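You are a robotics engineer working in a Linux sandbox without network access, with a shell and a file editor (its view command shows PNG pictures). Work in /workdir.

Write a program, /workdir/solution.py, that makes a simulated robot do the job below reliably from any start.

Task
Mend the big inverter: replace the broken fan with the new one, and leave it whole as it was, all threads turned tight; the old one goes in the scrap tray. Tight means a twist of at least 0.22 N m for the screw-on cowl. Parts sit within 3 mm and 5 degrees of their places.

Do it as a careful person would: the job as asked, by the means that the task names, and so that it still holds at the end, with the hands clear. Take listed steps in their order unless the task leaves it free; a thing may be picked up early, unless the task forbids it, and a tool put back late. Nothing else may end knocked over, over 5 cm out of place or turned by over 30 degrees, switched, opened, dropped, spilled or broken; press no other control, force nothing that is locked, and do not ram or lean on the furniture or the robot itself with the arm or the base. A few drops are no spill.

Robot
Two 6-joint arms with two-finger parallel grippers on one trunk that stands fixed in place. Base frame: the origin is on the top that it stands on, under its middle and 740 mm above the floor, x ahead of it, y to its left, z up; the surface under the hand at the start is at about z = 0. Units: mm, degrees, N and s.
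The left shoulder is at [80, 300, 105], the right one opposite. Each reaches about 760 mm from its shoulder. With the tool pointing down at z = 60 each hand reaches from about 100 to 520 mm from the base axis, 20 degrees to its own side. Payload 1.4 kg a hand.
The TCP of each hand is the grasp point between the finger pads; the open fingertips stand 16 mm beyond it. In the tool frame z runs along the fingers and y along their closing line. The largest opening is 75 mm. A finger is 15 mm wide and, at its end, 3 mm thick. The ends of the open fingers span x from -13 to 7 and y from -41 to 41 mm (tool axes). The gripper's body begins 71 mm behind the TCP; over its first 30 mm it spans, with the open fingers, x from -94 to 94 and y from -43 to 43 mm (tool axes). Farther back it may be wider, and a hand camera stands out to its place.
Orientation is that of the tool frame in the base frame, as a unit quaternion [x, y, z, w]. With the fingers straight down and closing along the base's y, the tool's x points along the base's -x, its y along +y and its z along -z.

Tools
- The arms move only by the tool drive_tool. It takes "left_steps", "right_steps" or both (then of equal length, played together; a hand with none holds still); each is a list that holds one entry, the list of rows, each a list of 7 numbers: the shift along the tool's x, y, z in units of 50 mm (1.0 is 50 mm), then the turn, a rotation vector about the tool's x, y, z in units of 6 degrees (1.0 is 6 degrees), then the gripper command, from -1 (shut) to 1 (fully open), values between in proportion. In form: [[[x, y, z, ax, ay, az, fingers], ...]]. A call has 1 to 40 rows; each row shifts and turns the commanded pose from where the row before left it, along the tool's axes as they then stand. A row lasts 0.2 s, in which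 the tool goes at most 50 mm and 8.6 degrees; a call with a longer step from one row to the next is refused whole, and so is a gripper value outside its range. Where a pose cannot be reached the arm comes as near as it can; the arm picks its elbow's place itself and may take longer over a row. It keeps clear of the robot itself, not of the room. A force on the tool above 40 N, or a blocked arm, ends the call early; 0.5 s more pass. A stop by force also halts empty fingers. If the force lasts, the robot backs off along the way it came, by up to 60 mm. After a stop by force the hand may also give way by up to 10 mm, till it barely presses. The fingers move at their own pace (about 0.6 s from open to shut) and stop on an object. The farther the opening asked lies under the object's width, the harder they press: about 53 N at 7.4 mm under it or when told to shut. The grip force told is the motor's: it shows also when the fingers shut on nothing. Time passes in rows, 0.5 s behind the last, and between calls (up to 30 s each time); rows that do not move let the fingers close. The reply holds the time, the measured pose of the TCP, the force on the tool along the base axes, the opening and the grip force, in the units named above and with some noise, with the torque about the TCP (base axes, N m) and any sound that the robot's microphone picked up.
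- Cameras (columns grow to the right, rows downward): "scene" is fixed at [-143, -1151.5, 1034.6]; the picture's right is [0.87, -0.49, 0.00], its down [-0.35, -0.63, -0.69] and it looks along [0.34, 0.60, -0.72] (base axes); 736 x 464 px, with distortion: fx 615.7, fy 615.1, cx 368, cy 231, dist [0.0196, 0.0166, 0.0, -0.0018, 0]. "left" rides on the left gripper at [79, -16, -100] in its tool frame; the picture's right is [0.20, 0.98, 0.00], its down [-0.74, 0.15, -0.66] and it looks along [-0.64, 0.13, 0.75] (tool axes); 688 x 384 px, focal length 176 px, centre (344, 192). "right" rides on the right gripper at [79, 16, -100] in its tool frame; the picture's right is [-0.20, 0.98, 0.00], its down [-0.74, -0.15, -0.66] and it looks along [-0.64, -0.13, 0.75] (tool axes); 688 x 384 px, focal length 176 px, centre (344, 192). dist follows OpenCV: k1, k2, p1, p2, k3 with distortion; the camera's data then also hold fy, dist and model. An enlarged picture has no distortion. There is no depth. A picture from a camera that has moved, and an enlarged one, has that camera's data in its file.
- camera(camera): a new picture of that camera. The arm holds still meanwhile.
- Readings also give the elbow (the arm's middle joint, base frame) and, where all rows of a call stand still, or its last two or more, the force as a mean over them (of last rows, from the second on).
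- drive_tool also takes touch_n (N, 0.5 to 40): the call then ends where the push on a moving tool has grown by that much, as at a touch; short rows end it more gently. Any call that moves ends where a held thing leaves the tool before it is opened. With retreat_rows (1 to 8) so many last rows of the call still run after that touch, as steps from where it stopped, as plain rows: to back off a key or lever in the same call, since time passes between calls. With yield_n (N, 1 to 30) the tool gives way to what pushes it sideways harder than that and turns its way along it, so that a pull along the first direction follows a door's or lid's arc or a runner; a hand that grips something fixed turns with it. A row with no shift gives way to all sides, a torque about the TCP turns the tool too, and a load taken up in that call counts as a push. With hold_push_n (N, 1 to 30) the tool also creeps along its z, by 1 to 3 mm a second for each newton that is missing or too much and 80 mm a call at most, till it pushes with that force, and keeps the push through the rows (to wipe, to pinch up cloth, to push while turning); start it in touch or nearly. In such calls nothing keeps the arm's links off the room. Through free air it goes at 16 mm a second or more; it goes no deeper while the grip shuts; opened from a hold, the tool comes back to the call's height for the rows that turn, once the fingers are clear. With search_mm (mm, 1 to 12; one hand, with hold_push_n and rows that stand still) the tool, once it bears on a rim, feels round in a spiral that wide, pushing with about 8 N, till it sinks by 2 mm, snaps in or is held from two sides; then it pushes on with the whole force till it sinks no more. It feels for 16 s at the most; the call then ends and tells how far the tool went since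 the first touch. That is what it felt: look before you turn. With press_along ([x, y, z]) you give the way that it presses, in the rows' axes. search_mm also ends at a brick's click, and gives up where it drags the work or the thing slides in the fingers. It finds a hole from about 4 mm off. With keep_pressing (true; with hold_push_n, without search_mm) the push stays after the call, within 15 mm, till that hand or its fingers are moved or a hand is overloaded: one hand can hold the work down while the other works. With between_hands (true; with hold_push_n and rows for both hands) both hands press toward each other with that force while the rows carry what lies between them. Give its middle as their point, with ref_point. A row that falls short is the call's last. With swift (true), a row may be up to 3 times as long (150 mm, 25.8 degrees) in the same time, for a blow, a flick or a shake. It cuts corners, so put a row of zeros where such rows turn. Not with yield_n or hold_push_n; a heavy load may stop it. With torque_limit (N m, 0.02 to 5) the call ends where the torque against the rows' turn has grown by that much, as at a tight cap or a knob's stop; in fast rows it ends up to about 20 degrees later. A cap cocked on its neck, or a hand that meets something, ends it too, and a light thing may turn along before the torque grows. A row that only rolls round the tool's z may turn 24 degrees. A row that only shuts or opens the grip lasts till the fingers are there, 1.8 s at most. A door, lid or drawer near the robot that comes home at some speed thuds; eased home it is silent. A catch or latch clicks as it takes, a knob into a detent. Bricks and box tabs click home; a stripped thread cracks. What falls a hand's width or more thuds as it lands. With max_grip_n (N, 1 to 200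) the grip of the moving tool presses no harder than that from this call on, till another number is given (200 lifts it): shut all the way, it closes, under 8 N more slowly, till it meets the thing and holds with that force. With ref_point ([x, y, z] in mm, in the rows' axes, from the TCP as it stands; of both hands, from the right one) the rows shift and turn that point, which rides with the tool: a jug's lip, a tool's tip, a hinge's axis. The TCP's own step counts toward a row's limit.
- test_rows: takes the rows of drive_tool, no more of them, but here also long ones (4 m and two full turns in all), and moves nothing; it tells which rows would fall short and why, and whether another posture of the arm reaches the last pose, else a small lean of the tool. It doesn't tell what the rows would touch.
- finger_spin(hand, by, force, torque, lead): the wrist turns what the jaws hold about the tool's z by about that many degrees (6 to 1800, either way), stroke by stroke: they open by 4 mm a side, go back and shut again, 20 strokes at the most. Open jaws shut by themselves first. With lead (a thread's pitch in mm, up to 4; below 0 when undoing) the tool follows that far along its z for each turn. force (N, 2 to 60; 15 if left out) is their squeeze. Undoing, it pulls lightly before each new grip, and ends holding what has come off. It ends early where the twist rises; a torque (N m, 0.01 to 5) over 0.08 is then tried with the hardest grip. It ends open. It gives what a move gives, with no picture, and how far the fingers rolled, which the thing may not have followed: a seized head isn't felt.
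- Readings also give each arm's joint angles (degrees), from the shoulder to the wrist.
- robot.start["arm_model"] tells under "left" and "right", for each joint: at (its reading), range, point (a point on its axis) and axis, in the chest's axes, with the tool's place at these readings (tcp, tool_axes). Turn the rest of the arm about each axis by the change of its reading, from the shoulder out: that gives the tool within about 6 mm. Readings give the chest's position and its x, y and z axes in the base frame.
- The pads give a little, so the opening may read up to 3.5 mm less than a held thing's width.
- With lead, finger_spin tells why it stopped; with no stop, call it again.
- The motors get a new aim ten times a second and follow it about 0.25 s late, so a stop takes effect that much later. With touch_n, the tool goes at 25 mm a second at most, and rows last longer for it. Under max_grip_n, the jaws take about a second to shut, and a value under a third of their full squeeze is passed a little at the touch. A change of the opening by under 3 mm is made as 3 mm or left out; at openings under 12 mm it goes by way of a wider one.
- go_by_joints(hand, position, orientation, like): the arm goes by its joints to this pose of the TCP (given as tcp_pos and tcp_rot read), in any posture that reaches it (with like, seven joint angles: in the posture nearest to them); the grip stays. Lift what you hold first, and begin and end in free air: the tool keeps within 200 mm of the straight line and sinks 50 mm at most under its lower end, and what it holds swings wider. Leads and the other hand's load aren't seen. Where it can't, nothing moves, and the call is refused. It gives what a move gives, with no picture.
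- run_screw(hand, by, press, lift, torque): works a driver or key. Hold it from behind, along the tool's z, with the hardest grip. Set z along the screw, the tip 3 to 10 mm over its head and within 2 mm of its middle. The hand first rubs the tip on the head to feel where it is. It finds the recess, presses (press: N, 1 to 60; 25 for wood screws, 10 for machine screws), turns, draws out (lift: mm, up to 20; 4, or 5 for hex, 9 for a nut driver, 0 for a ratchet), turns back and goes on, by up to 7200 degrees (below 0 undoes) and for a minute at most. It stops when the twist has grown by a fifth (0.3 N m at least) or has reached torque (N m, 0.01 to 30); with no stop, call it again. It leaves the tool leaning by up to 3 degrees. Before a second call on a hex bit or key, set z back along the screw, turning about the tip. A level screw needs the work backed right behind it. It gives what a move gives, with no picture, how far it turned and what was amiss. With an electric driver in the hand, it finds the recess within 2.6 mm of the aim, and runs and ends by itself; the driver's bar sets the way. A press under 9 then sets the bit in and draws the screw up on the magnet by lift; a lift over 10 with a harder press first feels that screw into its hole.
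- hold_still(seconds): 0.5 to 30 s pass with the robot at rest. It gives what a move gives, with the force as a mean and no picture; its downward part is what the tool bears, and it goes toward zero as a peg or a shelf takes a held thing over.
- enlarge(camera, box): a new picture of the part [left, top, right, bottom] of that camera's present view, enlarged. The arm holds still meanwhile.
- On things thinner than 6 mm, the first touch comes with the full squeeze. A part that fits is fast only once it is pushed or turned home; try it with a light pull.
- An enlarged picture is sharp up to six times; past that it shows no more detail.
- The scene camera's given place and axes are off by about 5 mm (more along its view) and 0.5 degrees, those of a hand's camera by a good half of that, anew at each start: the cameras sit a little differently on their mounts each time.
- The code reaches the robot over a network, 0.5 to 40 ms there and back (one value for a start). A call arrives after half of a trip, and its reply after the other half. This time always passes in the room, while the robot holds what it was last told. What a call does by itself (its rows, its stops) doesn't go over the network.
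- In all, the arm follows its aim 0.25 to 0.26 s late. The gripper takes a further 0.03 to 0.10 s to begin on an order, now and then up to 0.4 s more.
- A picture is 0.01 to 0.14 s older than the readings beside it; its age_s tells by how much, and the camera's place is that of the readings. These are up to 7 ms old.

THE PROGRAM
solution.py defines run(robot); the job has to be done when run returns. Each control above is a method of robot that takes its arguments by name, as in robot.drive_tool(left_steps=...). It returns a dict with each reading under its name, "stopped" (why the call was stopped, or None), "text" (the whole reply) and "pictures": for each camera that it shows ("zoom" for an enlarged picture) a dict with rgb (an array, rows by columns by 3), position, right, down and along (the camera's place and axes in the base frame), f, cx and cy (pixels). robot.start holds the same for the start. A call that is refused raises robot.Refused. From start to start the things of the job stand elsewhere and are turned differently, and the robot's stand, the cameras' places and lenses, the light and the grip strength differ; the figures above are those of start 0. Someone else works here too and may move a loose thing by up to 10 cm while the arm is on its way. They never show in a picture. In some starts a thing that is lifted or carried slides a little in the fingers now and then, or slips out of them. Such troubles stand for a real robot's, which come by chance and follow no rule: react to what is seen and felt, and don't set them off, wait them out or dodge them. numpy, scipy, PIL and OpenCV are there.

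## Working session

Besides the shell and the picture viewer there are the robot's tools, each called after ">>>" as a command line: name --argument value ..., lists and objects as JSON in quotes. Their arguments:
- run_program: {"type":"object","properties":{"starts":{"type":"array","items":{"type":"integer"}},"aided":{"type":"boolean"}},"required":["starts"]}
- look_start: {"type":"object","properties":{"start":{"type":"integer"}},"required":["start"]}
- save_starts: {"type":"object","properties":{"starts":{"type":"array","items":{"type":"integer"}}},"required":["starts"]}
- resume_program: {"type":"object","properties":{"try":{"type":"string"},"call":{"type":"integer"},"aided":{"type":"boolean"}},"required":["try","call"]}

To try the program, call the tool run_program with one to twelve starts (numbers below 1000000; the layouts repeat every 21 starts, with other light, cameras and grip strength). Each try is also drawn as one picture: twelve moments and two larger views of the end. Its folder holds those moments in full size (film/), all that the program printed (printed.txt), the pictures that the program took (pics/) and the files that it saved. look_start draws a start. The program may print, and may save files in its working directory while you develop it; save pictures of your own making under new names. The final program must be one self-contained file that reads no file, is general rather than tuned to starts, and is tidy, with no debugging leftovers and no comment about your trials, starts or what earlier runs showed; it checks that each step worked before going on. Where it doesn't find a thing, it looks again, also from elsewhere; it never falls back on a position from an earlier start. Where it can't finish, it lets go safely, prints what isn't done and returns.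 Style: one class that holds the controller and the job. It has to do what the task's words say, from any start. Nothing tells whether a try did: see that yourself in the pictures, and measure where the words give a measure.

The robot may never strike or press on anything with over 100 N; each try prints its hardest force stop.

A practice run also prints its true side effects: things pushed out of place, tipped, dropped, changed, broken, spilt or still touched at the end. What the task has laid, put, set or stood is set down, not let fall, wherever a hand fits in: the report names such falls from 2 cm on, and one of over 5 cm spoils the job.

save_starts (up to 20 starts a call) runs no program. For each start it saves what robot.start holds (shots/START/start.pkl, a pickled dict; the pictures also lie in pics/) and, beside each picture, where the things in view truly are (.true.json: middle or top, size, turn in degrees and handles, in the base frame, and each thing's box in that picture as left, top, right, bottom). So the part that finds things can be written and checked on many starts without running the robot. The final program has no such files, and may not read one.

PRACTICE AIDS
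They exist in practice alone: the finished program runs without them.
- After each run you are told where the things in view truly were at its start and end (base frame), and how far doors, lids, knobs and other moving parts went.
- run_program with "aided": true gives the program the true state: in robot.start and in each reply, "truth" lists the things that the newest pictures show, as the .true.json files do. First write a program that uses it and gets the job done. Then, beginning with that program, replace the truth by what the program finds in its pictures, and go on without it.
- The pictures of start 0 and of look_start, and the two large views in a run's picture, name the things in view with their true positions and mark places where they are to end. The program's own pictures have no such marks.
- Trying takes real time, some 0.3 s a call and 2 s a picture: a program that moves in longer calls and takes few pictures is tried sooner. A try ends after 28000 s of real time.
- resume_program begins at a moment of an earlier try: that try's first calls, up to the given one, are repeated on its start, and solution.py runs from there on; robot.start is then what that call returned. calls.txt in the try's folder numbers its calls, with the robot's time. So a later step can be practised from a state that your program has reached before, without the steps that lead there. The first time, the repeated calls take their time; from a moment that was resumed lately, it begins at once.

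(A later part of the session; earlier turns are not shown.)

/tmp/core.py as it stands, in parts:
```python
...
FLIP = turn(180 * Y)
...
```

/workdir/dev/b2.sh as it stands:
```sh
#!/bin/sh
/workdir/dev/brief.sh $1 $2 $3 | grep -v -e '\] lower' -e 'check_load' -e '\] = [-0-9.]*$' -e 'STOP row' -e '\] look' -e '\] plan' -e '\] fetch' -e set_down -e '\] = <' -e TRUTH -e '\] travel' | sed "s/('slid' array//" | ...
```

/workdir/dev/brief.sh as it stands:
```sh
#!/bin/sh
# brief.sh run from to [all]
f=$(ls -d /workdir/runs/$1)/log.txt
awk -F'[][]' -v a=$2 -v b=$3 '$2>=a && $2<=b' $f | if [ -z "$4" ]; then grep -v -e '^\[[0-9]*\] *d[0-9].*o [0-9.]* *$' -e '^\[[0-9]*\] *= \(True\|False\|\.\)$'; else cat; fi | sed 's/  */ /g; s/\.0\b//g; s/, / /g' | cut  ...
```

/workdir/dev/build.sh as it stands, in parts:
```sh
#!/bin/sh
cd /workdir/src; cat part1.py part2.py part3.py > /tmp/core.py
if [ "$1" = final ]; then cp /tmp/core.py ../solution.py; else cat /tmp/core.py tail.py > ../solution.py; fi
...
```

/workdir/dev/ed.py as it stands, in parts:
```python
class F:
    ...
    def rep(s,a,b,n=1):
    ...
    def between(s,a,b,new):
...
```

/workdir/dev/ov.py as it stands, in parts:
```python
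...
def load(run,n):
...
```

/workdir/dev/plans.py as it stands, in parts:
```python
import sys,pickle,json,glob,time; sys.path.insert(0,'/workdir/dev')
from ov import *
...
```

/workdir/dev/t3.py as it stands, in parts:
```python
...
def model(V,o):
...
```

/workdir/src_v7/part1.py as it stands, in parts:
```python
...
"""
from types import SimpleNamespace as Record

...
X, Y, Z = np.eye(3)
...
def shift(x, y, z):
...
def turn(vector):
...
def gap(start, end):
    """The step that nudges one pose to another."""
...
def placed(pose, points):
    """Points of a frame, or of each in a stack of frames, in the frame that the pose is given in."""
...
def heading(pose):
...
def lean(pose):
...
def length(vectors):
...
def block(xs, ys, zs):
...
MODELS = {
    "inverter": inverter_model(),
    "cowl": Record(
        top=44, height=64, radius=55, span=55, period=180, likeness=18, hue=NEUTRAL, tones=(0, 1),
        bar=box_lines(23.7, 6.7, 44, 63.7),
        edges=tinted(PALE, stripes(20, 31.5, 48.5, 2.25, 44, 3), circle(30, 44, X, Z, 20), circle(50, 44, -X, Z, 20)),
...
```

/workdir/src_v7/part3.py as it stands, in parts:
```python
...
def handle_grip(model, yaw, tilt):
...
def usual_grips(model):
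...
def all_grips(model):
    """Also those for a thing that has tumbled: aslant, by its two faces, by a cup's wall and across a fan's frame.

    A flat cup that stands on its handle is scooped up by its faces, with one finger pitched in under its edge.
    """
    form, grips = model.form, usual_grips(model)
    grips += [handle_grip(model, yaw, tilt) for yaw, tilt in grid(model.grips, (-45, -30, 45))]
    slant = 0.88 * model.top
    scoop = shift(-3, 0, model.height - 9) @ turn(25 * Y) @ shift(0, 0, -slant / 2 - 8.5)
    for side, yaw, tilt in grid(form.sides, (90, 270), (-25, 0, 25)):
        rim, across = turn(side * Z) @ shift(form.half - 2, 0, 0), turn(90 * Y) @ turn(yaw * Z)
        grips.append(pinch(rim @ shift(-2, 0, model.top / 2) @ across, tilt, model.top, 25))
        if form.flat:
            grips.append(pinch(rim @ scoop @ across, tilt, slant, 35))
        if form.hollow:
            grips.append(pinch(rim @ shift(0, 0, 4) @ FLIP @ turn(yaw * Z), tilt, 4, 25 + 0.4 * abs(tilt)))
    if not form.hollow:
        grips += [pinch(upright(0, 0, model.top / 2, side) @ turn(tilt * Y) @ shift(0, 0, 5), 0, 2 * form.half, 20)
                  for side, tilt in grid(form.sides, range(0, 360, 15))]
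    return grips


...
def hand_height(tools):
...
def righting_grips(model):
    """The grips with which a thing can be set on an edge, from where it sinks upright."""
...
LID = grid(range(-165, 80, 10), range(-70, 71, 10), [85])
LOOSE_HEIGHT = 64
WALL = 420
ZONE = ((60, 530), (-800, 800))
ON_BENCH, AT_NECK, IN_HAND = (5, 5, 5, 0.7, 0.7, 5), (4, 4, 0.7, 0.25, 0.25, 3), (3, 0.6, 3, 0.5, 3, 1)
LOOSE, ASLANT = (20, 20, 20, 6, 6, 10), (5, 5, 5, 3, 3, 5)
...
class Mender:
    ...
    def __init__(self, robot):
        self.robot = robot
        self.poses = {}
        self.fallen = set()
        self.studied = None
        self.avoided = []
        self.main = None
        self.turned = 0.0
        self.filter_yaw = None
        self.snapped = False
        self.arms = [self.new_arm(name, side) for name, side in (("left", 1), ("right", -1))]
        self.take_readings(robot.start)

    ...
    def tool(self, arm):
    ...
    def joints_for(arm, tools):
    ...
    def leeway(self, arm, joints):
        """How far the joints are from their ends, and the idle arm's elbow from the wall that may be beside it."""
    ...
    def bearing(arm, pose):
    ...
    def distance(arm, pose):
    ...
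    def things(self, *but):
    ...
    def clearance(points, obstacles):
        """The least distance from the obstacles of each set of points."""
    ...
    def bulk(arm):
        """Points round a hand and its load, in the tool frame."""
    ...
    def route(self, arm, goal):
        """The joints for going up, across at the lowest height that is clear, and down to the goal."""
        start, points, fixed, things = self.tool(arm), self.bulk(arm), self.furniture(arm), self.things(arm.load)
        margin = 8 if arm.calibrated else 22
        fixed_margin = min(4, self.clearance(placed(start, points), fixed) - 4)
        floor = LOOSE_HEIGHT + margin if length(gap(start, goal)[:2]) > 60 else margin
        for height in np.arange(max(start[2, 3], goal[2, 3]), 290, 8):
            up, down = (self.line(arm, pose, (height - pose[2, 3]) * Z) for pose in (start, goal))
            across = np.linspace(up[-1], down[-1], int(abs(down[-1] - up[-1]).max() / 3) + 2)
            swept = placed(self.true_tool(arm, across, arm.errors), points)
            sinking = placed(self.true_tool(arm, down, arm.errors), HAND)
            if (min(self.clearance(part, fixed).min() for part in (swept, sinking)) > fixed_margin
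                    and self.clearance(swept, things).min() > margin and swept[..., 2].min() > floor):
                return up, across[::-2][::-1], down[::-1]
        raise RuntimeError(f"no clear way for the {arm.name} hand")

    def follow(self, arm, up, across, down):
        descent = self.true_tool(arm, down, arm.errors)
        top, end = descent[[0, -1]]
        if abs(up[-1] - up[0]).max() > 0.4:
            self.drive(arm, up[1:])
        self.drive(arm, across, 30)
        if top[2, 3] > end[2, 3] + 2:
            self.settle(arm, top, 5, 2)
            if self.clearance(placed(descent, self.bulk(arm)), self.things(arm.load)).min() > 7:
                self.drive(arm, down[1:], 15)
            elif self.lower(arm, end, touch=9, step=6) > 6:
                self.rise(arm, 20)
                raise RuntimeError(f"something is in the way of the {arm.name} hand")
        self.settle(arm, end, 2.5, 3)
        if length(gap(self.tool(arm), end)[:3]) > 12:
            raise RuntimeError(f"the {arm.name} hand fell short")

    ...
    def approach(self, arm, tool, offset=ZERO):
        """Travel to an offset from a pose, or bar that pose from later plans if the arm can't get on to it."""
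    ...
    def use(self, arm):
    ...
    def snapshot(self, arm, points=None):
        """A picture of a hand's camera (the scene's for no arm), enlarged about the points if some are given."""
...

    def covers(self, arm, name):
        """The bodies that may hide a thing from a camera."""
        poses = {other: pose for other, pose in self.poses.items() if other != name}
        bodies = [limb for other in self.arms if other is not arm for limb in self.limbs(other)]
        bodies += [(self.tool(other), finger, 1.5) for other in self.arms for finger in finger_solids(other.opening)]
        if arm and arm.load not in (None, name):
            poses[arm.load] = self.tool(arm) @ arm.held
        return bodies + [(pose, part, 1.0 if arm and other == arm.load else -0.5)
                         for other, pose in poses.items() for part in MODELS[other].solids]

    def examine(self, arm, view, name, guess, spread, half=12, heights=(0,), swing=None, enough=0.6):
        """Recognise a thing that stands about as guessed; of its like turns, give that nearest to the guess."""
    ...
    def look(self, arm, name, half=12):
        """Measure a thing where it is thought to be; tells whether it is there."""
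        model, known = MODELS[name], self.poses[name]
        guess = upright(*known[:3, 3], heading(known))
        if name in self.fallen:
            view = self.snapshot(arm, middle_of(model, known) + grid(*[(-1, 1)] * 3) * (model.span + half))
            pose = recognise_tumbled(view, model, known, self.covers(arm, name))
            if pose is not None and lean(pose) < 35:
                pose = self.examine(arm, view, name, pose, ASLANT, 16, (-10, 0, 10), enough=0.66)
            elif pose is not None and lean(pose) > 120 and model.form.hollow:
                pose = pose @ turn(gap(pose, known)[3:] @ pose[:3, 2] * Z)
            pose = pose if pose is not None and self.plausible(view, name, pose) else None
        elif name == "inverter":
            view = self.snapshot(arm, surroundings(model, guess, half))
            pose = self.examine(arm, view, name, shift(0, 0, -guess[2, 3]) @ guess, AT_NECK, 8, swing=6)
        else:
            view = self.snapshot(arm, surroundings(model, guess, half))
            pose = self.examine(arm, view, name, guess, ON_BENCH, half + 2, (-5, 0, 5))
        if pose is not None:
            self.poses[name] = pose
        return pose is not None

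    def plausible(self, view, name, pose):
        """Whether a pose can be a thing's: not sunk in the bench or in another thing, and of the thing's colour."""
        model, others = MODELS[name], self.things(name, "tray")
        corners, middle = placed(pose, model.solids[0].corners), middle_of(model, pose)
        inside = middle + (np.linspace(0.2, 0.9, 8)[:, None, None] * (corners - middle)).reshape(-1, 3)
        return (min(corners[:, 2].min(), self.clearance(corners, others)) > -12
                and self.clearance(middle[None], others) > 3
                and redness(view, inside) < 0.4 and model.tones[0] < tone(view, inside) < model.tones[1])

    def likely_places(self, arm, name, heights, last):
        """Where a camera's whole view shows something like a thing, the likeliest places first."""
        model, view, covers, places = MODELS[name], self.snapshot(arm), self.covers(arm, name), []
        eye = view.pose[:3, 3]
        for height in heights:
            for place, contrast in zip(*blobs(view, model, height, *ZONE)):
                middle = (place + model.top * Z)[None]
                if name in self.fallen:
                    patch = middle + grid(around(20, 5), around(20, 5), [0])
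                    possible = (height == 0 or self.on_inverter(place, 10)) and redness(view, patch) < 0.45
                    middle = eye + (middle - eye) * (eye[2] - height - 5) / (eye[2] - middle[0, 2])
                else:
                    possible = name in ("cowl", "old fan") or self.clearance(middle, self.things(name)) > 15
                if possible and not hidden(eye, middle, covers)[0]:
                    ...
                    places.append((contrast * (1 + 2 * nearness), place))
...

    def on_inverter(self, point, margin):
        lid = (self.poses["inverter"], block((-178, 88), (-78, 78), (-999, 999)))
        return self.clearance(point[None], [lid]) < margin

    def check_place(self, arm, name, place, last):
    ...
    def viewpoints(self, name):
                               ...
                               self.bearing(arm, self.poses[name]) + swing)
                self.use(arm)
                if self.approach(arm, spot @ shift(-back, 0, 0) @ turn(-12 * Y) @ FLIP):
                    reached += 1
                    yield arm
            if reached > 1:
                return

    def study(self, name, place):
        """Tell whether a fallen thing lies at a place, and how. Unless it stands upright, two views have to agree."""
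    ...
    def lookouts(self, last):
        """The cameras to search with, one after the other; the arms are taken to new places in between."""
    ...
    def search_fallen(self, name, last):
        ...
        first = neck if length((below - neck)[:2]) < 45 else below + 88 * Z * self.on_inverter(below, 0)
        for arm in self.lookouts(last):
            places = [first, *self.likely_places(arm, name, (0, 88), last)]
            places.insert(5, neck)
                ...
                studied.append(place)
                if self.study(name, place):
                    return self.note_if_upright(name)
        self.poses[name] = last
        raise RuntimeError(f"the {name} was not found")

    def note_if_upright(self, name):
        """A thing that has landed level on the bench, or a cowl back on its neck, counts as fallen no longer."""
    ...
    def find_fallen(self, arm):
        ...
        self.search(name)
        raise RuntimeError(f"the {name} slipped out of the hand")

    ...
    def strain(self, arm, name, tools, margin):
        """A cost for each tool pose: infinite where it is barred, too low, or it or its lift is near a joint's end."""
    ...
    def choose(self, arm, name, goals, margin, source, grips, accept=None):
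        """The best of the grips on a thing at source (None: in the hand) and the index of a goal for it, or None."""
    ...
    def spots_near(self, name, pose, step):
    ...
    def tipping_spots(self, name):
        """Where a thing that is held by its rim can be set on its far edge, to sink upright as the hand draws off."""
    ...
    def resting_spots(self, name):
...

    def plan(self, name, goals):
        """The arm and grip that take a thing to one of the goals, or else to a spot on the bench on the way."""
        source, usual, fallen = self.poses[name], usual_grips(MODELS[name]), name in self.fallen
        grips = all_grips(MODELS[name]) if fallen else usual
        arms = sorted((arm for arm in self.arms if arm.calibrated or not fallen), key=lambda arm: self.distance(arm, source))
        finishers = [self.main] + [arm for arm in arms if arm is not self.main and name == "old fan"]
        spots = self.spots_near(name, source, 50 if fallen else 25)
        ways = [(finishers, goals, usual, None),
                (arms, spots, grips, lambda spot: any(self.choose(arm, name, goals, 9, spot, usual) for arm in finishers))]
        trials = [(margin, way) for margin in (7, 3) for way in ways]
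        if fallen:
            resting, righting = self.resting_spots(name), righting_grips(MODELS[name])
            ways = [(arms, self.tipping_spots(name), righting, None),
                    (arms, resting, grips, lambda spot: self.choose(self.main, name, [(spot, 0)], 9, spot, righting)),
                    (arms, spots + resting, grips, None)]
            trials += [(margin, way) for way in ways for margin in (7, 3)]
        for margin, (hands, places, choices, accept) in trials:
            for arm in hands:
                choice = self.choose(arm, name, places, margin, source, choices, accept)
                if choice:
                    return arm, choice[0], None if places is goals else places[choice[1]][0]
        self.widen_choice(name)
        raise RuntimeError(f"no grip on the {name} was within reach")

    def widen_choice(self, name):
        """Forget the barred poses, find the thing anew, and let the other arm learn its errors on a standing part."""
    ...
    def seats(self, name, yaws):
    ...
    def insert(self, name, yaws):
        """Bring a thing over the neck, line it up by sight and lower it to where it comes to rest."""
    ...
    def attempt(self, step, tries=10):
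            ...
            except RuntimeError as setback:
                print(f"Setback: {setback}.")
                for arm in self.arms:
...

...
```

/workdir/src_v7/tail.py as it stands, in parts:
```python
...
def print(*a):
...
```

```bash
cd /workdir; cat > /tmp/e1.py <<'EOF'
import sys; sys.path.insert(0,'/workdir/dev')
from ed import F
with F('part3.py') as f:
    f.rep('''    def covers(self, arm, name):
        """The bodies that may hide a thing from a camera."""
        poses = {other: pose for other, pose in self.poses.items() if other != name}
''','''    def covers(self, arm, *but):
        """The bodies that may hide a thing from a camera."""
        poses = {name: pose for name, pose in self.poses.items() if name not in but}
''')
    f.rep('''        if arm and arm.load not in (None, name):
            poses[arm.load] = self.tool(arm) @ arm.held
        return bodies + [(pose, part, 1.0 if arm and other == arm.load else -0.5)
                         for other, pose in poses.items() for part in MODELS[other].solids]
''','''        if arm and arm.load not in (None, *but):
            poses[arm.load] = self.tool(arm) @ arm.held
        return bodies + [(pose, part, 1.0 if arm and name == arm.load else -0.5)
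                         for name, pose in poses.items() for part in MODELS[name].solids]
''')
    f.rep('''self.snapshot(arm), self.covers(arm, name), []''','''self.snapshot(arm), self.covers(arm, name, "tray"), []''')
    f.rep('''                pose = self.examine(arm, view, name, pose, ASLANT, 16, (-10, 0, 10), enough=0.66)
''','''                from_above = self.examine(arm, view, name, pose, ASLANT, 16, (-10, 0, 10), enough=0.66)
                pose = pose if from_above is None and lean(pose) > 15 else from_above
''')
    f.rep('''and self.clearance(middle[None], others) > 3''','''and self.clearance(placed(pose, (model.top - 3) * Z[None]), others) > 3''')
    # guarded moves while a thing is lost
    f.rep('''        self.studied = None
        self.avoided = []''','''        self.lost = False
        self.studied = None
        self.avoided = []''')
    f.rep('''        floor = LOOSE_HEIGHT + margin if length(gap(start, goal)[:2]) > 60 else margin
''','''        floor = margin + (LOOSE_HEIGHT + self.lost * MODELS["inverter"].top) * (length(gap(start, goal)[:2]) > 60)
''')
    f.rep('''            if self.clearance(placed(descent, self.bulk(arm)), self.things(arm.load)).min() > 7:
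''','''            if not self.lost and self.clearance(placed(descent, self.bulk(arm)), self.things(arm.load)).min() > 7:
''')
    f.rep('''                self.use(arm)
                if self.approach(arm, spot @ shift(-back, 0, 0) @ turn(-12 * Y) @ FLIP):
                    reached += 1
                    yield arm
''','''                self.use(arm)
                with suppress(RuntimeError):
                    if self.approach(arm, spot @ shift(-back, 0, 0) @ turn(-12 * Y) @ FLIP):
                        reached += 1
                        yield arm
''')
    f.rep('''        for arm in self.lookouts(last):
            places = [first,''','''        self.lost = True
        for arm in self.lookouts(last):
            places = [first,''')
    f.rep('''                if self.study(name, place):
                    return self.note_if_upright(name)
''','''                if self.study(name, place):
                    self.lost = False
                    return self.note_if_upright(name)
''')
with F('part1.py') as f:
    f.rep('from types import','from contextlib import suppress\nfrom types import')
EOF
python /tmp/e1.py; dev/build.sh; cat dev/plans.py; cat > /tmp/t1.py <<'EOF'
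import sys,pickle; sys.path.insert(0,'/tmp')
from core import *
m=object.__new__(Mender); vars(m).update(pickle.load(open('/workdir/runs/052_start124/state621.pkl','rb'))); m.lost=False
arm=m.main; mod=MODELS['cowl']; p=m.poses['cowl']; print(p[:3,3],heading(p),m.bearing(arm,p),m.distance(arm,p))
for a in m.arms: a.barred.clear()
for yawoff in (0,15,30,45):
  q=p@turn(yawoff*Z); out=[]
  for yaw in (0,90,180,270):
    for tilt in (30,38,45,52,60):
        g=handle_grip(mod,yaw,tilt); t=q@g.pose
        l=[m.leeway(arm,m.joints_for(arm,(shift(0,0,z)@t)[None]))[0] for z in (0,10,42)]
        if l[0]>0: out.append((yaw,tilt,np.round(l).tolist(),round(hand_height(t))))
  print(yawoff,out)
  print('  all',[(g.width,round(g.cost)) for g in all_grips(mod) if np.isfinite(m.strain(arm,'cowl',(q@g.pose)[None],3)[0])])
EOF
python /tmp/t1.py
```

```text
import sys,pickle,json,glob,time; sys.path.insert(0,'/workdir/dev')
from ov import *
def mk(s):
    m=Mender(Record(start=pickle.load(open(f'/workdir/shots/{s}/start.pkl','rb')))); T={}
    for f in glob.glob(f'/workdir/shots/{s}/pics/*.true.json')+glob.glob(f'/workdir/shots/{s}/*.true.json'):
        d=json.load(open(f))
        for t in (d if isinstance(d,list) else d.get('things',d)): T[t['name']]=t
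    c=T['screw-on cowl']['centre']; m.poses['inverter']=upright(*c[:2],0,T['big inverter']['yaw'])
    m.main=m.arms[int(c[1]<0)]
    for n in('new fan','tray'): t=T[TN.get(n,n)]; m.poses[n]=upright(*t['centre'][:2],0,t['yaw'])
    for a in m.arms: a.lag=np.zeros(6)
    return m
if __name__=='__main__':
  for s in range(21):
    m=mk(s); out=[str(s)]; t0=time.time()
    for n in('cowl','filter'):
        m.poses[n]=m.poses['inverter']@shift(0,0,MODELS[n].seat); sp=m.free_spots(n); g,i=m.choose(m.main,n,sp,7,m.poses[n],usual_grips(MODELS[n])) or (None,None)
        if g is None: out.append(n+' NONE'); continue
        m.poses[n]=sp[i][0]; out.append(f'{n} {sp[i][0][0,3]:.0f},{sp[i][0][1,3]:.0f}')
    m.poses['old fan']=m.poses['inverter']@shift(0,0,55)
    for n,goals in(('old fan',m.tray_places()),('new fan',m.seats('new fan',[(0,0),(180,0)]))):
        try:
            a,g,stop=m.plan(n,goals); out.append(f'| {n} {"main" if a is m.main else "OTHER"} tilt{180-lean(g.pose):.0f} {"" if stop is None else "via %.0f,%.0f"%tuple(stop[:2,3])}')
        except RuntimeError as e: out.append(str(e))
    print(*out,f'{time.time()-t0:.1f}s')
[ 416.68986543 -804.35016738    0.        ] 60.57992107861479 -54.723460993635136 617.7929259945488
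0 [(270, 45, [15.0, 12.0, -12.0], 46), (270, 52, [34.0, 32.0, 25.0], 31), (270, 60, [48.0, 47.0, 42.0], 15)]
  all []
15 [(180, 60, [14.0, 11.0, -6.0], 15), (270, 52, [16.0, 14.0, -2.0], 31), (270, 60, [34.0, 33.0, 26.0], 15)]
  all []
30 [(180, 52, [24.0, 21.0, 11.0], 31), (180, 60, [40.0, 38.0, 33.0], 15)]
  all []
45 [(180, 45, [19.0, 16.0, 3.0], 46), (180, 52, [37.0, 35.0, 29.0], 31), (180, 60, [51.0, 50.0, 45.0], 15)]
  all []
```

```bash
cd /workdir; cat > /tmp/e1.py <<'EOF'
import sys; sys.path.insert(0,'/workdir/dev')
from ed import F
with F('part3.py') as f:
    f.rep('''        floor = margin + (LOOSE_HEIGHT + self.lost * MODELS["inverter"].top) * (length(gap(start, goal)[:2]) > 60)
''','''        floor = LOOSE_HEIGHT + margin if length(gap(start, goal)[:2]) > 60 else margin
        if self.lost:
            things.append((self.poses["inverter"], LADEN_INVERTER))
''')
    f.rep('''LOOSE_HEIGHT = 64
''','''LOOSE_HEIGHT = 64
LADEN_INVERTER = block((-178, 88), (-78, 78), (-99, 85 + LOOSE_HEIGHT))
''')
    f.rep('''        lid = (self.poses["inverter"], block((-178, 88), (-78, 78), (-999, 999)))
        return self.clearance(point[None], [lid]) < margin
''','''        return self.clearance(point[None], [(self.poses["inverter"], LADEN_INVERTER)]) < margin
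''')
    f.rep('(-45, -30, 45))','(-45, -30, 45, 52))')
    f.rep('(-800, 800))','(-860, 860))')
    f.between('''    def plan(self, name, goals):''','''        for margin, (hands, places, choices, accept) in trials:''','''    def plan(self, name, goals):
        """The arm and grip that take a thing to one of the goals, or else to a spot on the bench on the way."""
        model, source, fallen = MODELS[name], self.poses[name], name in self.fallen
        usual, every = usual_grips(model), all_grips(model)
        arms = sorted((arm for arm in self.arms if arm.calibrated or not fallen),
                      key=lambda arm: self.distance(arm, source))
        finishers = [self.main] + [arm for arm in arms if arm is not self.main and name == "old fan"]
        spots = self.spots_near(name, source, 50 if fallen else 25)

        def leads_on(spot):
            return any(self.choose(arm, name, goals, 9, spot, usual) for arm in finishers)

        def can_be_righted(spot):
            return self.choose(self.main, name, [(spot, 0)], 9, spot, righting)

        ways = [(finishers, goals, usual, None), (arms, spots, every if fallen else usual, leads_on)]
        trials = [(margin, way) for margin in (7, 3) for way in ways]
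        if fallen:
            resting, righting = self.resting_spots(name), righting_grips(model)
            ways = [(arms, self.tipping_spots(name), righting, None), (arms, resting, every, can_be_righted),
                    (arms, spots + resting, every, None)]
        else:
            ways = [(arms, spots, every, leads_on), (arms, spots, every, None)]
        trials += [(margin, way) for way in ways for margin in (7, 3)]
''')
EOF
python /tmp/e1.py; dev/build.sh; cat >> /tmp/t1.py <<'EOF'
import time; t=time.time()
r=m.plan('cowl',m.seats('cowl',[(y,0) for y in range(0,360,15)])); print(r[0].name,r[1].width,r[1].cost,r[2][:3,3],time.time()-t)
EOF
python /tmp/t1.py | tail -1; python dev/plans.py > /tmp/plans_now.txt; diff <(sed 's/ [0-9.]*s$//' /tmp/plans_before.txt) <(sed 's/ [0-9.]*s$//' /tmp/plans_now.txt) | head -20
```

```text
right 48 22.0 [ 430.         -551.02696804    0.        ] 0.0697927474975586
```

```bash
cd /workdir; for s in 117 118 120 125 122; do echo == $s; grep "PRINT\|INJECT" runs/052_start$s/log.txt | sed 's/  */ /g; s/PRINT //; s/Setback: //; s/slipped out of the hand/slip/' | cut -c1-70 | tr '\n' '|'; echo; done
```

```text
== 117
[50] Done: find the parts.|[141] INJECT cowl 0.79|[162] the cowl slip.|[271] Done: take the cowl off.|[293] INJECT filter 0.74|[310] the filter slip.|[354] Done: take the filter out.|[376] INJECT old fan 0.82|[446] the old fan slip.|[524] Done: scrap the old fan.|[570] Done: fit the new fan.|[588] INJECT filter 0.55|[610] the filter slip.|[708] Done: put the filter back.|[727] INJECT cowl 0.44|[747] Not done: dev time limit|
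== 118
[49] Done: find the parts.|[133] INJECT cowl 0.44|[154] the cowl slip.|[203] Done: take the cowl off.|[227] INJECT filter 0.59|[240] the filter slip.|[327] Done: take the filter out.|[348] INJECT old fan 0.32|[396] the old fan slip.|[441] Done: scrap the old fan.|[461] INJECT new fan 0.78|[482] the new fan slip.|[661] Not done: dev time limit|
== 120
[43] Done: find the parts.|[164] Done: take the cowl off.|[187] INJECT filter 0.72|[210] the filter slip.|[245] something is in the way of the filter.|[272] Done: take the filter out.|[314] Done: scrap the old fan.|[335] INJECT new fan 0.46|[348] the new fan slip.|[396] Done: fit the new fan.|[414] INJECT filter 0.81|[432] the filter slip.|[477] Done: put the filter back.|[508] INJECT cowl 0.76|[535] the cowl slip.|[667] Done: screw the cowl on tight.|
== 125
[56] Done: find the parts.|[139] INJECT cowl 0.71|[164] the cowl slip.|[210] Done: take the cowl off.|[232] INJECT filter 0.82|[241] the filter slip.|[241] Done: take the filter out.|[265] INJECT old fan 0.65|[297] the old fan slip.|[324] the old fan slip.|[450] Done: scrap the old fan.|[470] INJECT new fan 0.12|[479] the new fan slip.|[527] Done: fit the new fan.|[545] INJECT filter 0.66|[577] the filter slip.|[594] the fingers were stopped short of the filter.|[743] Done: put the filter back.|[765] INJECT cowl 0.28|[780] the cowl slip.|[781] Not done: dev time limit|
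== 122
[41] Done: find the parts.|[155] Done: take the cowl off.|[174] INJECT filter 0.6|[183] the filter slip.|[183] Done: take the filter out.|[205] INJECT old fan 0.46|[213] the right arm met something.|[272] the old fan slip.|[309] Done: scrap the old fan.|[356] the new fan was not seen well enough to calibrate the left arm.|[401] INJECT new fan 0.57|[410] the new fan slip.|[464] Done: fit the new fan.|[531] Done: put the filter back.|[549] INJECT cowl 0.13|[567] the cowl slip.|[605] Done: screw the cowl on tight.|
```

```bash
cd /workdir; dev/b2.sh 052_start120 205 272 140 | grep -v approach | head -40; echo; dev/b2.sh 052_start125 570 743 140 | grep -v approach | head -60
```

```text
[206] t28 filter OK [ 414.3 -546.7 24.1] lean 179 axis [-0. -0. -1.] truth ([412 -545 17] 180)
[210] t29 filter OK [ 413.5 -548. 25.3] lean 179 axis [-0. -0. -1.] truth ([412 -545 17] 180)
[210] PRINT Setback: the filter slipped out of the hand.
[210] = (right grip(w16.72 c35 phi115) <374.1 -542.3 32.4 y81.9 l46>)
[217] t30 filter OK [ 413.3 -550.6 21.3] lean 178 axis [-0. -0. -1.] truth ([412 -545 17] 180)
[224] clasp right filter grip(w16.72 c35 phi115)
[228] v31 filter FAIL <410.5 -576.4 80.5 y70.8 l11.1> 0.00 0 ([-20.3 -0.  -19.6 -0.  -20.  0. ])) truth ([416 -545] 33 120 178)
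[234] v32 filter FAIL <369.8 -514.9 114.5 y102.2 l45.3> 0.00 0 ([-20.3 -0.  -19.6 -0.  -20.  0. ])) truth ([381 -545] 64 -123 47)
[234] put right <374.1 -542.3 32.4 y81.9 l46>
[245] v33 filter FAIL <372 -517.9 108.5 y103.1 l42.7> 0.00 0 ([-20.3 -0.  -19.6 -0.  -20.  0. ])) truth ([383 -547] 58 -123 45)
[245] PRINT Setback: something is in the way of the filter.
[251] v34 filter FAIL <200.3 44.1 112.6 y-167.5 l44.7> 0.00 0 ([-20.3 -0.  -19.6 -0.  -20.  0. ])) truth ([231 58] 59 -33 47)
[251] put right <226.6 48.3 32.4 y171.9 l46>
[272] v35 filter OK <223.6 50.3 7.4 y-154.1 l2.4> 0.91 125 truth ([225 47] 0 -34 0)
[272] PRINT Done: take the filter out.
[272] STEP scrap_old_fan real 813s
[272] inspect old fan

[573] t81 filter OK [ 166. -339.8 22.4] lean 179 axis [ 0. -0. -1.] truth ([167 -337 17] 180)
[577] t82 filter OK [ 165.2 -340.4 22.3] lean 179 axis [-0. -0. -1.] truth ([167 -337 17] 180)
[577] PRINT Setback: the filter slipped out of the hand.
[577] insert filter ((-0.06 0) (59.94 30) (119.94 30) (179.94 30) (239.94 30) (299.94 30))
[577] = (right grip(w16.72 c35 phi113) <325.3 -15.1 25.8 y30 l35>)
[578] = (right grip(w16.72 c35 phi113) <325.3 -15.1 25.4 y65.2 l35>)
[580] test right hand would fall short: row 18 19 20 22 (row 18: the arm would meet the robot's body; short by 8 mm and 1 degrees; no clear 
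[580] = (right grip(w16.72 c35 phi113) <275.3 -15.1 25.4 y65.2 l35>)
[586] t83 filter OK [ 162.7 -340. 21.3] lean 177 axis [ 0. 0. -1.] truth ([167 -337 17] 180)
[588] d2 <121.9 -389 43.1 y-21 l69.7> e [-1. -0.9 4. -0.6 -0.3 -0.3] F [-7 0.5 11.3] Tz 0.02 o 33.9 ['the right forearm leant on something u
[594] d4 <142.8 -406.9 54.1 y-22.3 l58.7> e [ 0. 3.6 2.3 1.5 0.8 -0.4] F [0.9 -1.2 -1.7] Tz -0.06 o 33.9 ['the right forearm leant on someth
[594] PRINT Setback: the fingers were stopped short of the filter.
[594] insert filter ((-0.06 0) (59.94 30) (119.94 30) (179.94 30) (239.94 30) (299.94 30))
[594] = (right grip(w16.72 c35 phi113) <325.3 -15.1 25.4 y-114.8 l35>)
[595] d1 <141.9 -407.2 54.1 y-22.1 l58.5> e [-0.9 3.2 2.3 1.2 0.7 -0.1] F [0.8 -2.9 -1] Tz -0.03 o 33.9 ['hardest press of base trunk or arm
[595] = (right grip(w16.72 c35 phi113) <325.3 -65.1 25.4 y-114.8 l35>)
[596] d1 <141.9 -407.2 54.1 y-22.1 l58.5> e [-0.9 3.2 2.3 1.2 0.7 -0.1] F [1.6 -1.8 -1.9] Tz -0.08 o 33.9 ['hardest press of base trunk or a
[596] = (right grip(w16.72 c35 phi115) <324.1 -15.8 31.9 y69.7 l46>)
[597] d1 <141.9 -407.2 54.1 y-22.1 l58.5> e [-0.9 3.2 2.3 1.2 0.7 -0.1] F [1.6 -2.2 -1.5] Tz -0.04 o 33.9 ['hardest press of base trunk or a
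[598] test right hand would fall short: row 19 20 21 22 23 (row 19: the arm would meet the robot's body; short by 22 mm and 4 degrees; no cl
[598] = (right grip(w4 c25 phi180) <380 -62.4 34 y-150 l0>)
[599] d1 <141.8 -407.4 54.2 y-22.2 l58.3> e [-1. 3. 2.5 1. 0.7 -0.2] F [0.4 -3.8 -1] Tz -0.07 o 21 ['hardest press of base trunk or arm so f
[601] d8 <141.3 -405 108.4 y-17.4 l35.4> e [0.1 2.8 1.1 1. 0.1 0.7] F [-1.5 -2 0.5] Tz -0.03 o 21 ['hardest press of base trunk or arm so fa
[602] d11 <190.7 -368.8 107 y47 l3.9> e [-2.3 4.4 -0.4 1.1 0.8 1. ] F [1.9 -0.3 3] Tz 0.06 o 21 ['hardest press of base trunk or arm so far:
[603] d3 <188.9 -370.2 76.7 y46.9 l3.3> e [-4.3 2.6 1.3 0.6 1.1 0.7] F [0.1 -0.6 2.3] Tz 0.05 o 21 ['hardest press of base trunk or arm so f
[604] d1 <194.5 -372.2 74.2 y46.6 l2.8> e [ 1.4 0.7 -0.9 0.1 -0.3 0.3] F [2.7 -0.4 0.5] Tz -0.01 o 21 ['hardest press of base trunk or arm s
[605] t84 filter OK [ 165.3 -341.6 21.8] lean 179 axis [-0. 0. -1.] truth ([167 -336 17] 180)
[606] d1 <196.7 -371.8 71 y46.3 l1.4> e [-0.5 0.1 -1.1 0.6 0.1 0.3] F [-2.6 -0.3 -1.6] Tz 0.07 o 21 ['hardest press of base trunk or arm so 
[607] d2 <198 -372.3 66.8 y45.5 l1.1> e [ 0.7 -0.9 1.2 -0.1 -0.1 -0.7] F [-0.1 0 1.8] Tz 0.04 o 21 ['hardest press of base trunk or arm so f
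[608] d2 <197.5 -371.9 61.1 y45.7 l1> e [ 0.3 -0.4 0.9 -0.2 -0.2 -0.6] F [0.2 -1.4 2.1] Tz 0.04 o 21 ['hardest press of base trunk or arm so
[609] d2 <197.3 -371.6 54.8 y46.2 l1.1> e [ 0.2 -0. 0. -0.5 -0.1 -0.1] F [-0.5 0.3 1.8] Tz 0 o 21 ['hardest press of base trunk or arm so fa
[610] d2 <196.3 -371.5 49.3 y46.2 l1.4> e [-0.9 -0.5 -0.3 -0.3 0.2 -0.4] F [-0.2 1.6 2.3] Tz -0.04 o 21 ['hardest press of base trunk or arm
[611] d2 <196.4 -372.6 44.6 y46.2 l1.3> e [-0.3 -1. 0.4 -0.4 0.1 -0. ] F [0 1 1.5] Tz -0.04 o 21 ['hardest press of base trunk or arm so far
[611] clasp right filter grip(w4 c25 phi180)
[612] d1 <197.1 -373 44.1 y46.4 l1.1> e [ 0.4 -1.3 0. -0.4 -0.2 0.2] F [2.2 -0.2 2] Tz 0.01 o 2.5 ['hardest press of base trunk or arm so fa
[613] d5 <199.6 -374 55 y46.6 l0.7> e [ 2.5 -1. -1. -0.1 -0.6 0.2] F [1.3 -1.3 -1.1] Tz 0 o 2.2 ['hardest press of base trunk or arm so far:
[614] d4 <202.7 -374.7 80.7 y46.6 l0.7> e [ 3.1 -0.8 -2. -0.2 -0.7 0. ] F [0.6 -0.3 -2.9] Tz -0.08 o 2.2 ['hardest press of base trunk or ar
[615] v85 filter FAIL <166 -350.8 85.2 y-133.2 l20> 0.00 0 ([ 9.  -0.  -10.6 -0.  -20.  -0. ])) truth ([173 -341] 35 55 179)
[617] d3 <206.9 -375.7 117.2 y46.7 l1.6> e [ 4.3 -0.9 -2.2 -0.3 -1.1 0.3] F [0.1 -1.1 -2] Tz -0.01 o 2.2 ['hardest press of base trunk or ar
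[618] d21 <402.1 -102 120.2 y31.2 l0.8> e [ 0.2 0.5 0.8 0.1 -1. 1.3] F [-6.5 -4.1 -3.5] Tz 0.02 o 2.2 ['hardest press of base trunk or arm s
[619] d1 <399.3 -103.4 112.2 y30.9 l0.7> e [-2.4 -1.4 0.5 -0.5 0. 0.9] F [2.9 2.9 1.3] Tz 0.04 o 2.2 ['hardest press of base trunk or arm so
[620] d1 <401.6 -101.3 111.8 y30.1 l0.4> e [ 1.1 -1.1 0.2 -0.3 -0.4 -0. ] F [-7.3 -4.5 -3.3] Tz 0.04 o 2.2 ['hardest press of base trunk or 
[621] v86 filter FAIL <373.2 -68 116.4 y-149.8 l20.2> 0.00 0 ([ 9.  -0.  -10.6 -0.  -20.  -0. ])) truth ([380 -60] 67 39 179)
[621] put right <380 -62.4 34 y-150 l0>
[622] d2 <401.4 -99.7 107.1 y29.9 l0.1> e [ 0.9 0.4 1.1 0.1 -0.1 -0.2] F [-3 -1.3 0.8] Tz 0.01 o 2.2 ['hardest press of base trunk or arm so
[623] d2 <400.4 -100 97.9 y29.8 l0.7> e [-0. 0.1 -2.5 -0.2 0.4 -0.3] F [3.4 3.6 1.7] Tz 0.04 o 2.2 ['hardest press of base trunk or arm so f
[624] d1 <400.4 -100 93 y29.8 l0.9> e [-0.7 1.2 -1.7 -0.3 0.5 -0. ] F [7.3 5.2 1] Tz 0.01 o 2.2 ['hardest press of base trunk or arm so far:
[625] d2 <401 -99.6 88.4 y29.8 l0.2> e [ 0.5 0.6 -0.3 0.2 -0. -0.2] F [6.2 4.2 1.4] Tz 0.02 o 2.2 ['hardest press of base trunk or arm so fa
[626] d2 <400.4 -100 82.9 y29.8 l0.3> e [-0.1 0.3 -0.2 0.1 0.1 -0.2] F [7.2 4.7 0.1] Tz 0 o 2.2 ['hardest press of base trunk or arm so far:
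[627] d2 <400.1 -100.2 77.2 y29.8 l0.1> e [-0.5 0.2 -0. 0.3 -0.1 -0.2] F [6.5 5.4 1.1] Tz -0.06 o 2.2 ['hardest press of base trunk or arm s
[628] d2 <400.9 -99.3 72.9 y29.8 l0.2> e [ 0.3 1. 1.4 0.3 -0.3 -0.1] F [4.8 2.6 2] Tz -0.02 o 2.2 ['hardest press of base trunk or arm so fa
[629] d2 <399.8 -99.9 66.5 y29.9 l0.2> e [-0.4 -0.3 0.8 0.2 -0. -0.1] F [2.5 1.3 1] Tz -0.02 o 2.2 ['hardest press of base trunk or arm so f
[630] d2 <400.4 -99.6 61.1 y29.9 l0.1> e [ 0.4 -0.1 1.2 0.2 -0.2 -0.2] F [0.9 0.8 1.6] Tz -0.05 o 2.2 ['hardest press of base trunk or arm s
[631] d2 <400.3 -99.9 55.3 y29.9 l0.1> e [-0.5 0.8 1.1 0.1 -0.3 0.1] F [-0.6 -0.7 2.3] Tz -0.05 o 2.2 ['hardest press of base trunk or arm s
[632] d2 <400.1 -100.2 49.1 y30.2 l0.4> e [ 0. -0.7 0.6 0. 0.2 0.1] F [-0.5 -0.1 1.3] Tz -0.02 o 2.2 ['hardest press of base trunk or arm so
[633] d2 <401 -99.9 43.5 y30.2 l0.5> e [ 0.1 0.9 0.7 -0.1 0.2 0.3] F [-0.7 0.1 1.4] Tz -0.07 o 2.2 ['hardest press of base trunk or arm so f
[639] d1 <401.2 -99.7 39.7 y30.2 l0.1> e [-0.1 0.1 0.2 -0. 0. -0. ] F [-0.4 -1.2 1.2] Tz 0 o 2.2 ['hardest press of base trunk or arm so far
[640] d1 <402.4 -98.8 40.8 y30.1 l0.3> e [1.1 0.8 1.3 0.1 0.1 0. ] F [-7.1 -4.3 -2.2] Tz -0.01 o 18.2 ['hardest press of base trunk or arm s
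[641] d8 <404.4 -97.6 86.7 y30.1 l0.3> e [ 2.2 1.4 1. 0.1 -0.2 -0. ] F [-7.3 -4.3 -2.7] Tz 0.02 o 18.2 ['hardest press of base trunk or arm 
[642] t87 filter OK [375.6 -60.9 21.2] lean 179 axis [ 0. 0. -1.] truth ([378 -58 17] 180)
```

```bash
cd /workdir; dev/b2.sh 052_start122 309 385 170 | head -50
```

```text
[309] v51 old fan OK <331.2 -448.9 7.2 y-35.1 l0.1> 0.90 95 truth ([332 -449] 4 146 0)
[309] PRINT Done: scrap the old fan.
[309] STEP fit_new_fan real 1023s
[309] insert new fan ((0 0) (180 0))
[309] = (left grip(w12 c1 phi10) <355 140 0 y-30 l0>)
[310] d8 <339.4 -452.7 206.1 y-36.1 l21.7> e [ 4.7 -3.2 0.8 -0.6 -1.4 -0.3] F [-3.4 1.5 -2.9] Tz 0.05 o 27 ['stops so far: 1 the hardest at 61 N']
[311] d9 <230.2 -337.5 205.9 y-14.1 l16> e [ 4. -1. 0.7 -0.5 -0.9 -1.8] F [2.3 -1.3 2.8] Tz -0.08 o 27 ['stops so far: 1 the hardest at 61 N']
[312] d1 <225.4 -335.2 204.3 y-11.9 l15> e [-1.2 -0.3 -0.7 0.1 0. -0.1] F [-0.5 1.6 -0.4] Tz -0.08 o 27 ['stops so far: 1 the hardest at 61 N']
[312] calibrate left new fan
[313] d1 <228 335.1 205.6 y12.3 l14> e [ 1.4 0.4 0.6 -0.1 0. 0.3] F [0.5 -0.4 0.4] Tz 0.02 o 74.9 ['stops so far: 1 the hardest at 61 N']
[313] approach left <367.9 190.3 109 y-19.6 l20>
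[315] d11 <367.6 194.6 205.7 y-19.1 l19.6> e [-1. 2.4 0.1 -0.1 0.5 0.1] F [-4.3 2 -3.9] Tz -0.06 o 74.9 ['stops so far: 1 the hardest at 61 N']
[316] d7 <367.7 192.9 109.8 y-19.4 l19> e [-0.9 0.6 0.8 0. 1.1 -0.1] F [2.3 -0.2 2.1] Tz -0.06 o 74.9 ['stops so far: 1 the hardest at 61 N']
[318] v52 new fan OK <379.5 181.8 -4.7 y44.4 l3.2> 0.99 133 truth ([376 176] 0 48 0)
[318] errors [ 0. 0. -0. -0.4 2.9 -1.1 -1.6 9.1 1. 0.6 0.8 -3. 0. -0. -0. ] tips [-0.6 -0.8 13. ] rms [0 0 0.02 0.11 0.05 0] <373.9 177.1 0 y44.5 l0>
[318] approach left <373.9 177.1 83 y28.6 l20>
[320] d9 <376.9 175.6 112.7 y27.3 l19.6> e [ 3.3 -1. 1.3 -0.7 -0. -1.4] F [-3.8 3.3 -1.8] Tz -0.05 o 74.9 ['stops so far: 1 the hardest at 61 N']
[321] d2 <371.9 178.8 84.6 y28.1 l18.9> e [-1.6 2.5 1.6 0. 1. -0.2] F [0 -0.3 3.1] Tz -0.02 o 74.9 ['stops so far: 1 the hardest at 61 N']
[322] d1 <374.2 175.6 81.3 y28.6 l19.6> e [ 0.6 -0.6 -1.7 -0.4 0.2 0. ] F [3.3 -1.6 1.9] Tz -0.08 o 74.9 ['stops so far: 1 the hardest at 61 N']
[323] v53 new fan FAIL <392.7 185 8.3 y45.5 l2> 0.33 39 truth ([423 212] 0 48 0)
[323] approach left <373.9 177.1 83 y-71.4 l20>
[325] d18 <375.4 175.9 80.5 y-69.4 l19.4> e [ 2.1 -0. -2.4 0.5 -0.2 2.2] F [4.8 -2.6 0.8] Tz 0.03 o 74.9 ['stops so far: 1 the hardest at 61 N']
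[326] v54 new fan FAIL <398.5 177.7 -0.5 y44.5 l2.3> 0.30 36 truth ([423 212] 0 48 0)
[326] approach left <353.1 233.6 91 y-36.4 l20>
[328] d2 <382.5 173.2 103.2 y-69.9 l20.4> e [ 6.5 -4.4 -3.8 -0.5 -1.4 -0.4] F [0.7 0.4 -2.2] Tz -0.06 o 74.9 ['stops so far: 1 the hardest at 61 N']
[329] d9 <354.2 230.8 105.3 y-37.5 l20.7> e [ 1.3 -2.3 -1.8 -0.2 -0.5 -0.9] F [4.1 -0.8 1.3] Tz -0.08 o 74.9 ['stops so far: 1 the hardest at 61 N']
[330] d2 <354 231.1 90.4 y-36.8 l20.6> e [ 1.1 -2. -0.7 -0.3 -0.4 -0.2] F [0.3 0.5 2.2] Tz -0.06 o 74.9 ['stops so far: 1 the hardest at 61 N']
[331] d1 <355.4 233.7 89.1 y-36.3 l20.6> e [ 2.2 -0.5 -1.9 -0.1 -0.6 0.1] F [-3.6 0.6 -0.3] Tz -0.07 o 74.9 ['stops so far: 1 the hardest at 61 N']
[332] v55 new fan FAIL <403.9 188.6 -0.9 y44.8 l0.8> 0.36 45 truth ([423 212] 0 48 0)
[332] approach left <377 143.7 81 y-11.4 l20>
[334] d2 <360.3 232.9 102.5 y-36.1 l21.3> e [ 4.9 -0.9 -2.6 -0.1 -0.8 0.3] F [-0.5 0.2 -2.1] Tz -0.08 o 74.9 ['stops so far: 1 the hardest at 61 N']
[335] d7 <383.2 143 104.7 y-11.4 l20.8> e [ 5.4 -2.5 -0.5 -0.4 -0.7 -0.4] F [-3.1 2.7 -1.4] Tz -0.1 o 74.9 ['stops so far: 1 the hardest at 61 N']
[336] d1 <378.7 145.2 103.5 y-10.6 l20> e [ 1.2 0.4 -1.6 0.1 0. 0.5] F [4.7 -2.5 1.4] Tz -0.06 o 74.9 ['stops so far: 1 the hardest at 61 N']
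[337] d2 <372.2 148.8 81.1 y-10.7 l18.8> e [-5.3 4.2 0.2 0.9 1.1 0.5] F [0.9 -0.4 1.2] Tz -0.07 o 74.9 ['stops so far: 1 the hardest at 61 N']
[338] d1 <380 144.9 81.3 y-10.5 l20.7> e [ 2.6 0.3 0.3 -0.2 -0.7 0.7] F [-1.5 -0.1 0.8] Tz -0.03 o 74.9 ['stops so far: 1 the hardest at 61 N']
[339] v56 new fan FAIL <393.2 195.7 9.4 y95.2 l3.4> 0.32 40 truth ([423 212] 0 48 0)
[339] approach left <373.9 177.1 86 y8.6 l28>
[341] d1 <382.4 143.6 84.4 y-10.4 l21.3> e [ 2.5 -1. -1.7 -0.4 -0.6 0. ] F [-0.6 0.3 -1.9] Tz -0.02 o 74.9 ['stops so far: 1 the hardest at 61 N']
[342] d4 <372.1 174.4 83.4 y7.3 l27.5> e [-1.5 -2. -2.6 0.1 0.5 -1.1] F [2.8 -2 1] Tz -0.09 o 74.9 ['stops so far: 1 the hardest at 61 N']
[343] d1 <376.4 177.3 85.8 y9.6 l28.8> e [ 2.3 -0.2 -0.2 -0.1 -0.8 0.8] F [0 -0.9 -2.5] Tz -0.05 o 74.9 ['stops so far: 1 the hardest at 61 N']
[344] v57 new fan FAIL <384.2 191.3 7.5 y103.8 l4.1> 0.31 34 truth ([423 212] 0 48 0)
[344] approach left <355.3 184.4 96 y-51.4 l15>
[346] d1 <382 175.5 96.8 y11.2 l30> e [ 5.2 -2.7 0.8 -0.6 -1.4 1. ] F [0.5 -0.6 -1.8] Tz -0.05 o 74.9 ['stops so far: 1 the hardest at 61 N']
[347] d11 <361.5 185.5 97.8 y-48.1 l16.2> e [ 6. 0.6 1.9 0. -2.1 3.5] F [-4.9 0.7 -2.5] Tz 0.04 o 74.9 ['stops so far: 1 the hardest at 61 N']
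[348] d1 <355.9 185.6 96.5 y-51.7 l15.2> e [ 0.2 0.1 0.5 -0.2 -0.1 -0.6] F [-5.3 0.7 -2.2] Tz 0.06 o 74.9 ['stops so far: 1 the hardest at 61 N']
[349] v58 new fan FAIL <399.1 182.7 0.2 y42 l2.7> 0.30 40 truth ([423 212] 0 48 0)
[349] approach left <381.2 195.7 86 y38.6 l15>
[351] d15 <378.3 192.7 97.2 y34.9 l13.8> e [-2.5 -2.5 0.5 -0.9 0.7 -3.6] F [-4.3 1 -1.3] Tz -0.06 o 74.9 ['stops so far: 1 the hardest at 61 N']
[352] d1 <375.6 194.5 88.3 y36.2 l13.6> e [-5.4 -1.6 2.2 -0.4 1.3 -2.3] F [0.3 -0.5 1.4] Tz -0.05 o 74.9 ['stops so far: 1 the hardest at 61 N']
[353] d1 <380.8 195.1 85.7 y38.3 l14.9> e [-0.2 -0.4 -0.3 -0.3 -0.2 -0.3] F [-2.4 0.5 0.5] Tz -0.06 o 74.9 ['stops so far: 1 the hardest at 61 N']
```

```bash
cd /workdir; cat src/part2.py; grep -h "leant\|hardest press" runs/052_start125/log.txt | head -3 | cut -c1-420; grep -l "leant" runs/*/log.txt
```

```text
FLIP = turn(180 * Y)


def arm_lengths(model, chest):
    """The arm's base and link vectors, read off its model at the posture with the tool straight down."""
    joints, pose, points = (0, 1, 3, 4, 5, 6), np.eye(4), []
    for joint, angle in zip(joints, (0, 0, 90, 90, 90, 0)):
        point, axis = np.array(model["point"][joint]), np.array(model["axis"][joint])
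        points.append(placed(pose, point[None])[0])
        pose = pose @ frame(point) @ turn(axis / length(axis) * (angle - model["at"][joint])) @ frame(-point)
    tcp = placed(pose, np.array([model["tcp"]]))[0]
    base, wrist = points[0] * (1, 1, 0), np.r_[points[5][:2], points[4][2]]
    links = np.diff([base, *points[1:4], wrist], axis=0) * (1, 0, 1)
    limits = np.array(model["range"], float)[list(joints)]
    limits[0], limits[2, 0] = np.array([-1, 1]) * abs(limits[0]).min(), 26
    return Record(base=base + chest, links=links, offset=(tcp - wrist) * (-1, 0, -1), limits=limits)


def skeleton(build, joints):
    """The places of the base, the shoulder, the elbow and the two wrist joints, for rows of joint angles."""
    q = np.atleast_2d(joints)
    pitches = np.cumsum(np.c_[np.zeros(len(q)), q[:, 1:4] - (0, 90, 90)], axis=1)
    links = [Rotation.from_euler("ZY", np.c_[q[:, 0], pitch], degrees=True).apply(link)
             for pitch, link in zip(pitches.T, build.links)]
    return build.base + np.cumsum([np.zeros((len(q), 3)), *links], axis=0)


def forward(build, joints):
    """The tool's poses for rows of joint angles."""
    q = np.atleast_2d(joints)
    axes = (Rotation.from_euler("ZY", np.c_[q[:, 0], q[:, 1:4].sum(1) - 180], degrees=True)
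            * Rotation.from_euler("XZ", np.c_[90 - q[:, 4], -q[:, 5]], degrees=True)).as_matrix() @ FLIP[:3, :3]
    poses = np.tile(np.eye(4), (len(q), 1, 1))
    poses[:, :3, :3], poses[:, :3, 3] = axes, skeleton(build, q)[-1] + axes @ build.offset
    return poses


def backward(build, poses):
    """Rows of joint angles for the tool's poses; an arm that is too short is left stretched."""
    poses = np.reshape(poses, (-1, 4, 4))
    wrist = poses[:, :3, 3] - poses[:, :3, :3] @ build.offset - build.base
    swing = np.degrees(np.arctan2(wrist[:, 1], wrist[:, 0]))
    local = Rotation.from_rotvec(np.outer(-swing, Z), degrees=True).as_matrix() @ poses[:, :3, :3] @ FLIP[:3, :3]
    pitch = np.arctan2(local[:, 0, 2], local[:, 2, 2])
    side = np.degrees(np.arcsin(np.clip(local[:, 1, 2], -1, 1)))
    roll = np.degrees(np.arctan2(local[:, 1, 0], local[:, 1, 1]))
    shoulder, upper, fore, hand = build.links @ (1, 0, -1j)
    span = length(wrist[:, :2]) - 1j * wrist[:, 2] - shoulder - hand * np.exp(1j * pitch)
    bend = np.arccos(np.clip((abs(span) ** 2 - abs(upper) ** 2 - abs(fore) ** 2) / (2 * abs(upper * fore)), -1, 1))
    elbow = bend - np.angle(fore / upper)
    lift = np.angle(span / (upper + fore * np.exp(1j * elbow)))
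    lift, elbow, pitch = np.degrees([lift, elbow, pitch])
    return np.c_[swing, lift, elbow + 90, pitch - lift - elbow + 90, 90 + side, -roll]
[588]       d2 <121.9 -389.0 43.1 y-21.0 l69.7> e [-1.  -0.9  4.  -0.6 -0.3 -0.3] F [-7.0, 0.5, 11.3] Tz 0.02 o 33.9  ['the right forearm leant on something, up to 33 N', 'hardest press of base, trunk or arm so far: 33 N']
[589]       d2 <125.5 -390.8 43.6 y-21.9 l69.3> e [-1.5 -6.7  6.8 -1.2 -0.8 -1.4] F [-1.3, 1.4, 8.5] Tz -0.04 o 33.9 STOP row 2  the arm was blocked (forearm on somethi ['the right forearm leant on something, up to 37 N', 'hardest press of base, trunk or arm so far: 35 N', 'stops so far: 1']
[590]       d4 <126.7 -388.4 44.4 y-21.1 l69.5> e [-3.7 -7.9  9.8 -0.9 -0.6 -0.7] F [-2.0, 10.3, 9.1] Tz -0.01 o 33.9 STOP row 4  the force on the tool changed by as muc ['the right forearm leant on something, up to 37 N', 'hardest press of base, trunk or arm so far: 35 N', 'stops so far: 1']
runs/025_start46/log.txt
runs/027_start54/log.txt
runs/052_start116/log.txt
runs/052_start125/log.txt
runs/052_start126/log.txt
```

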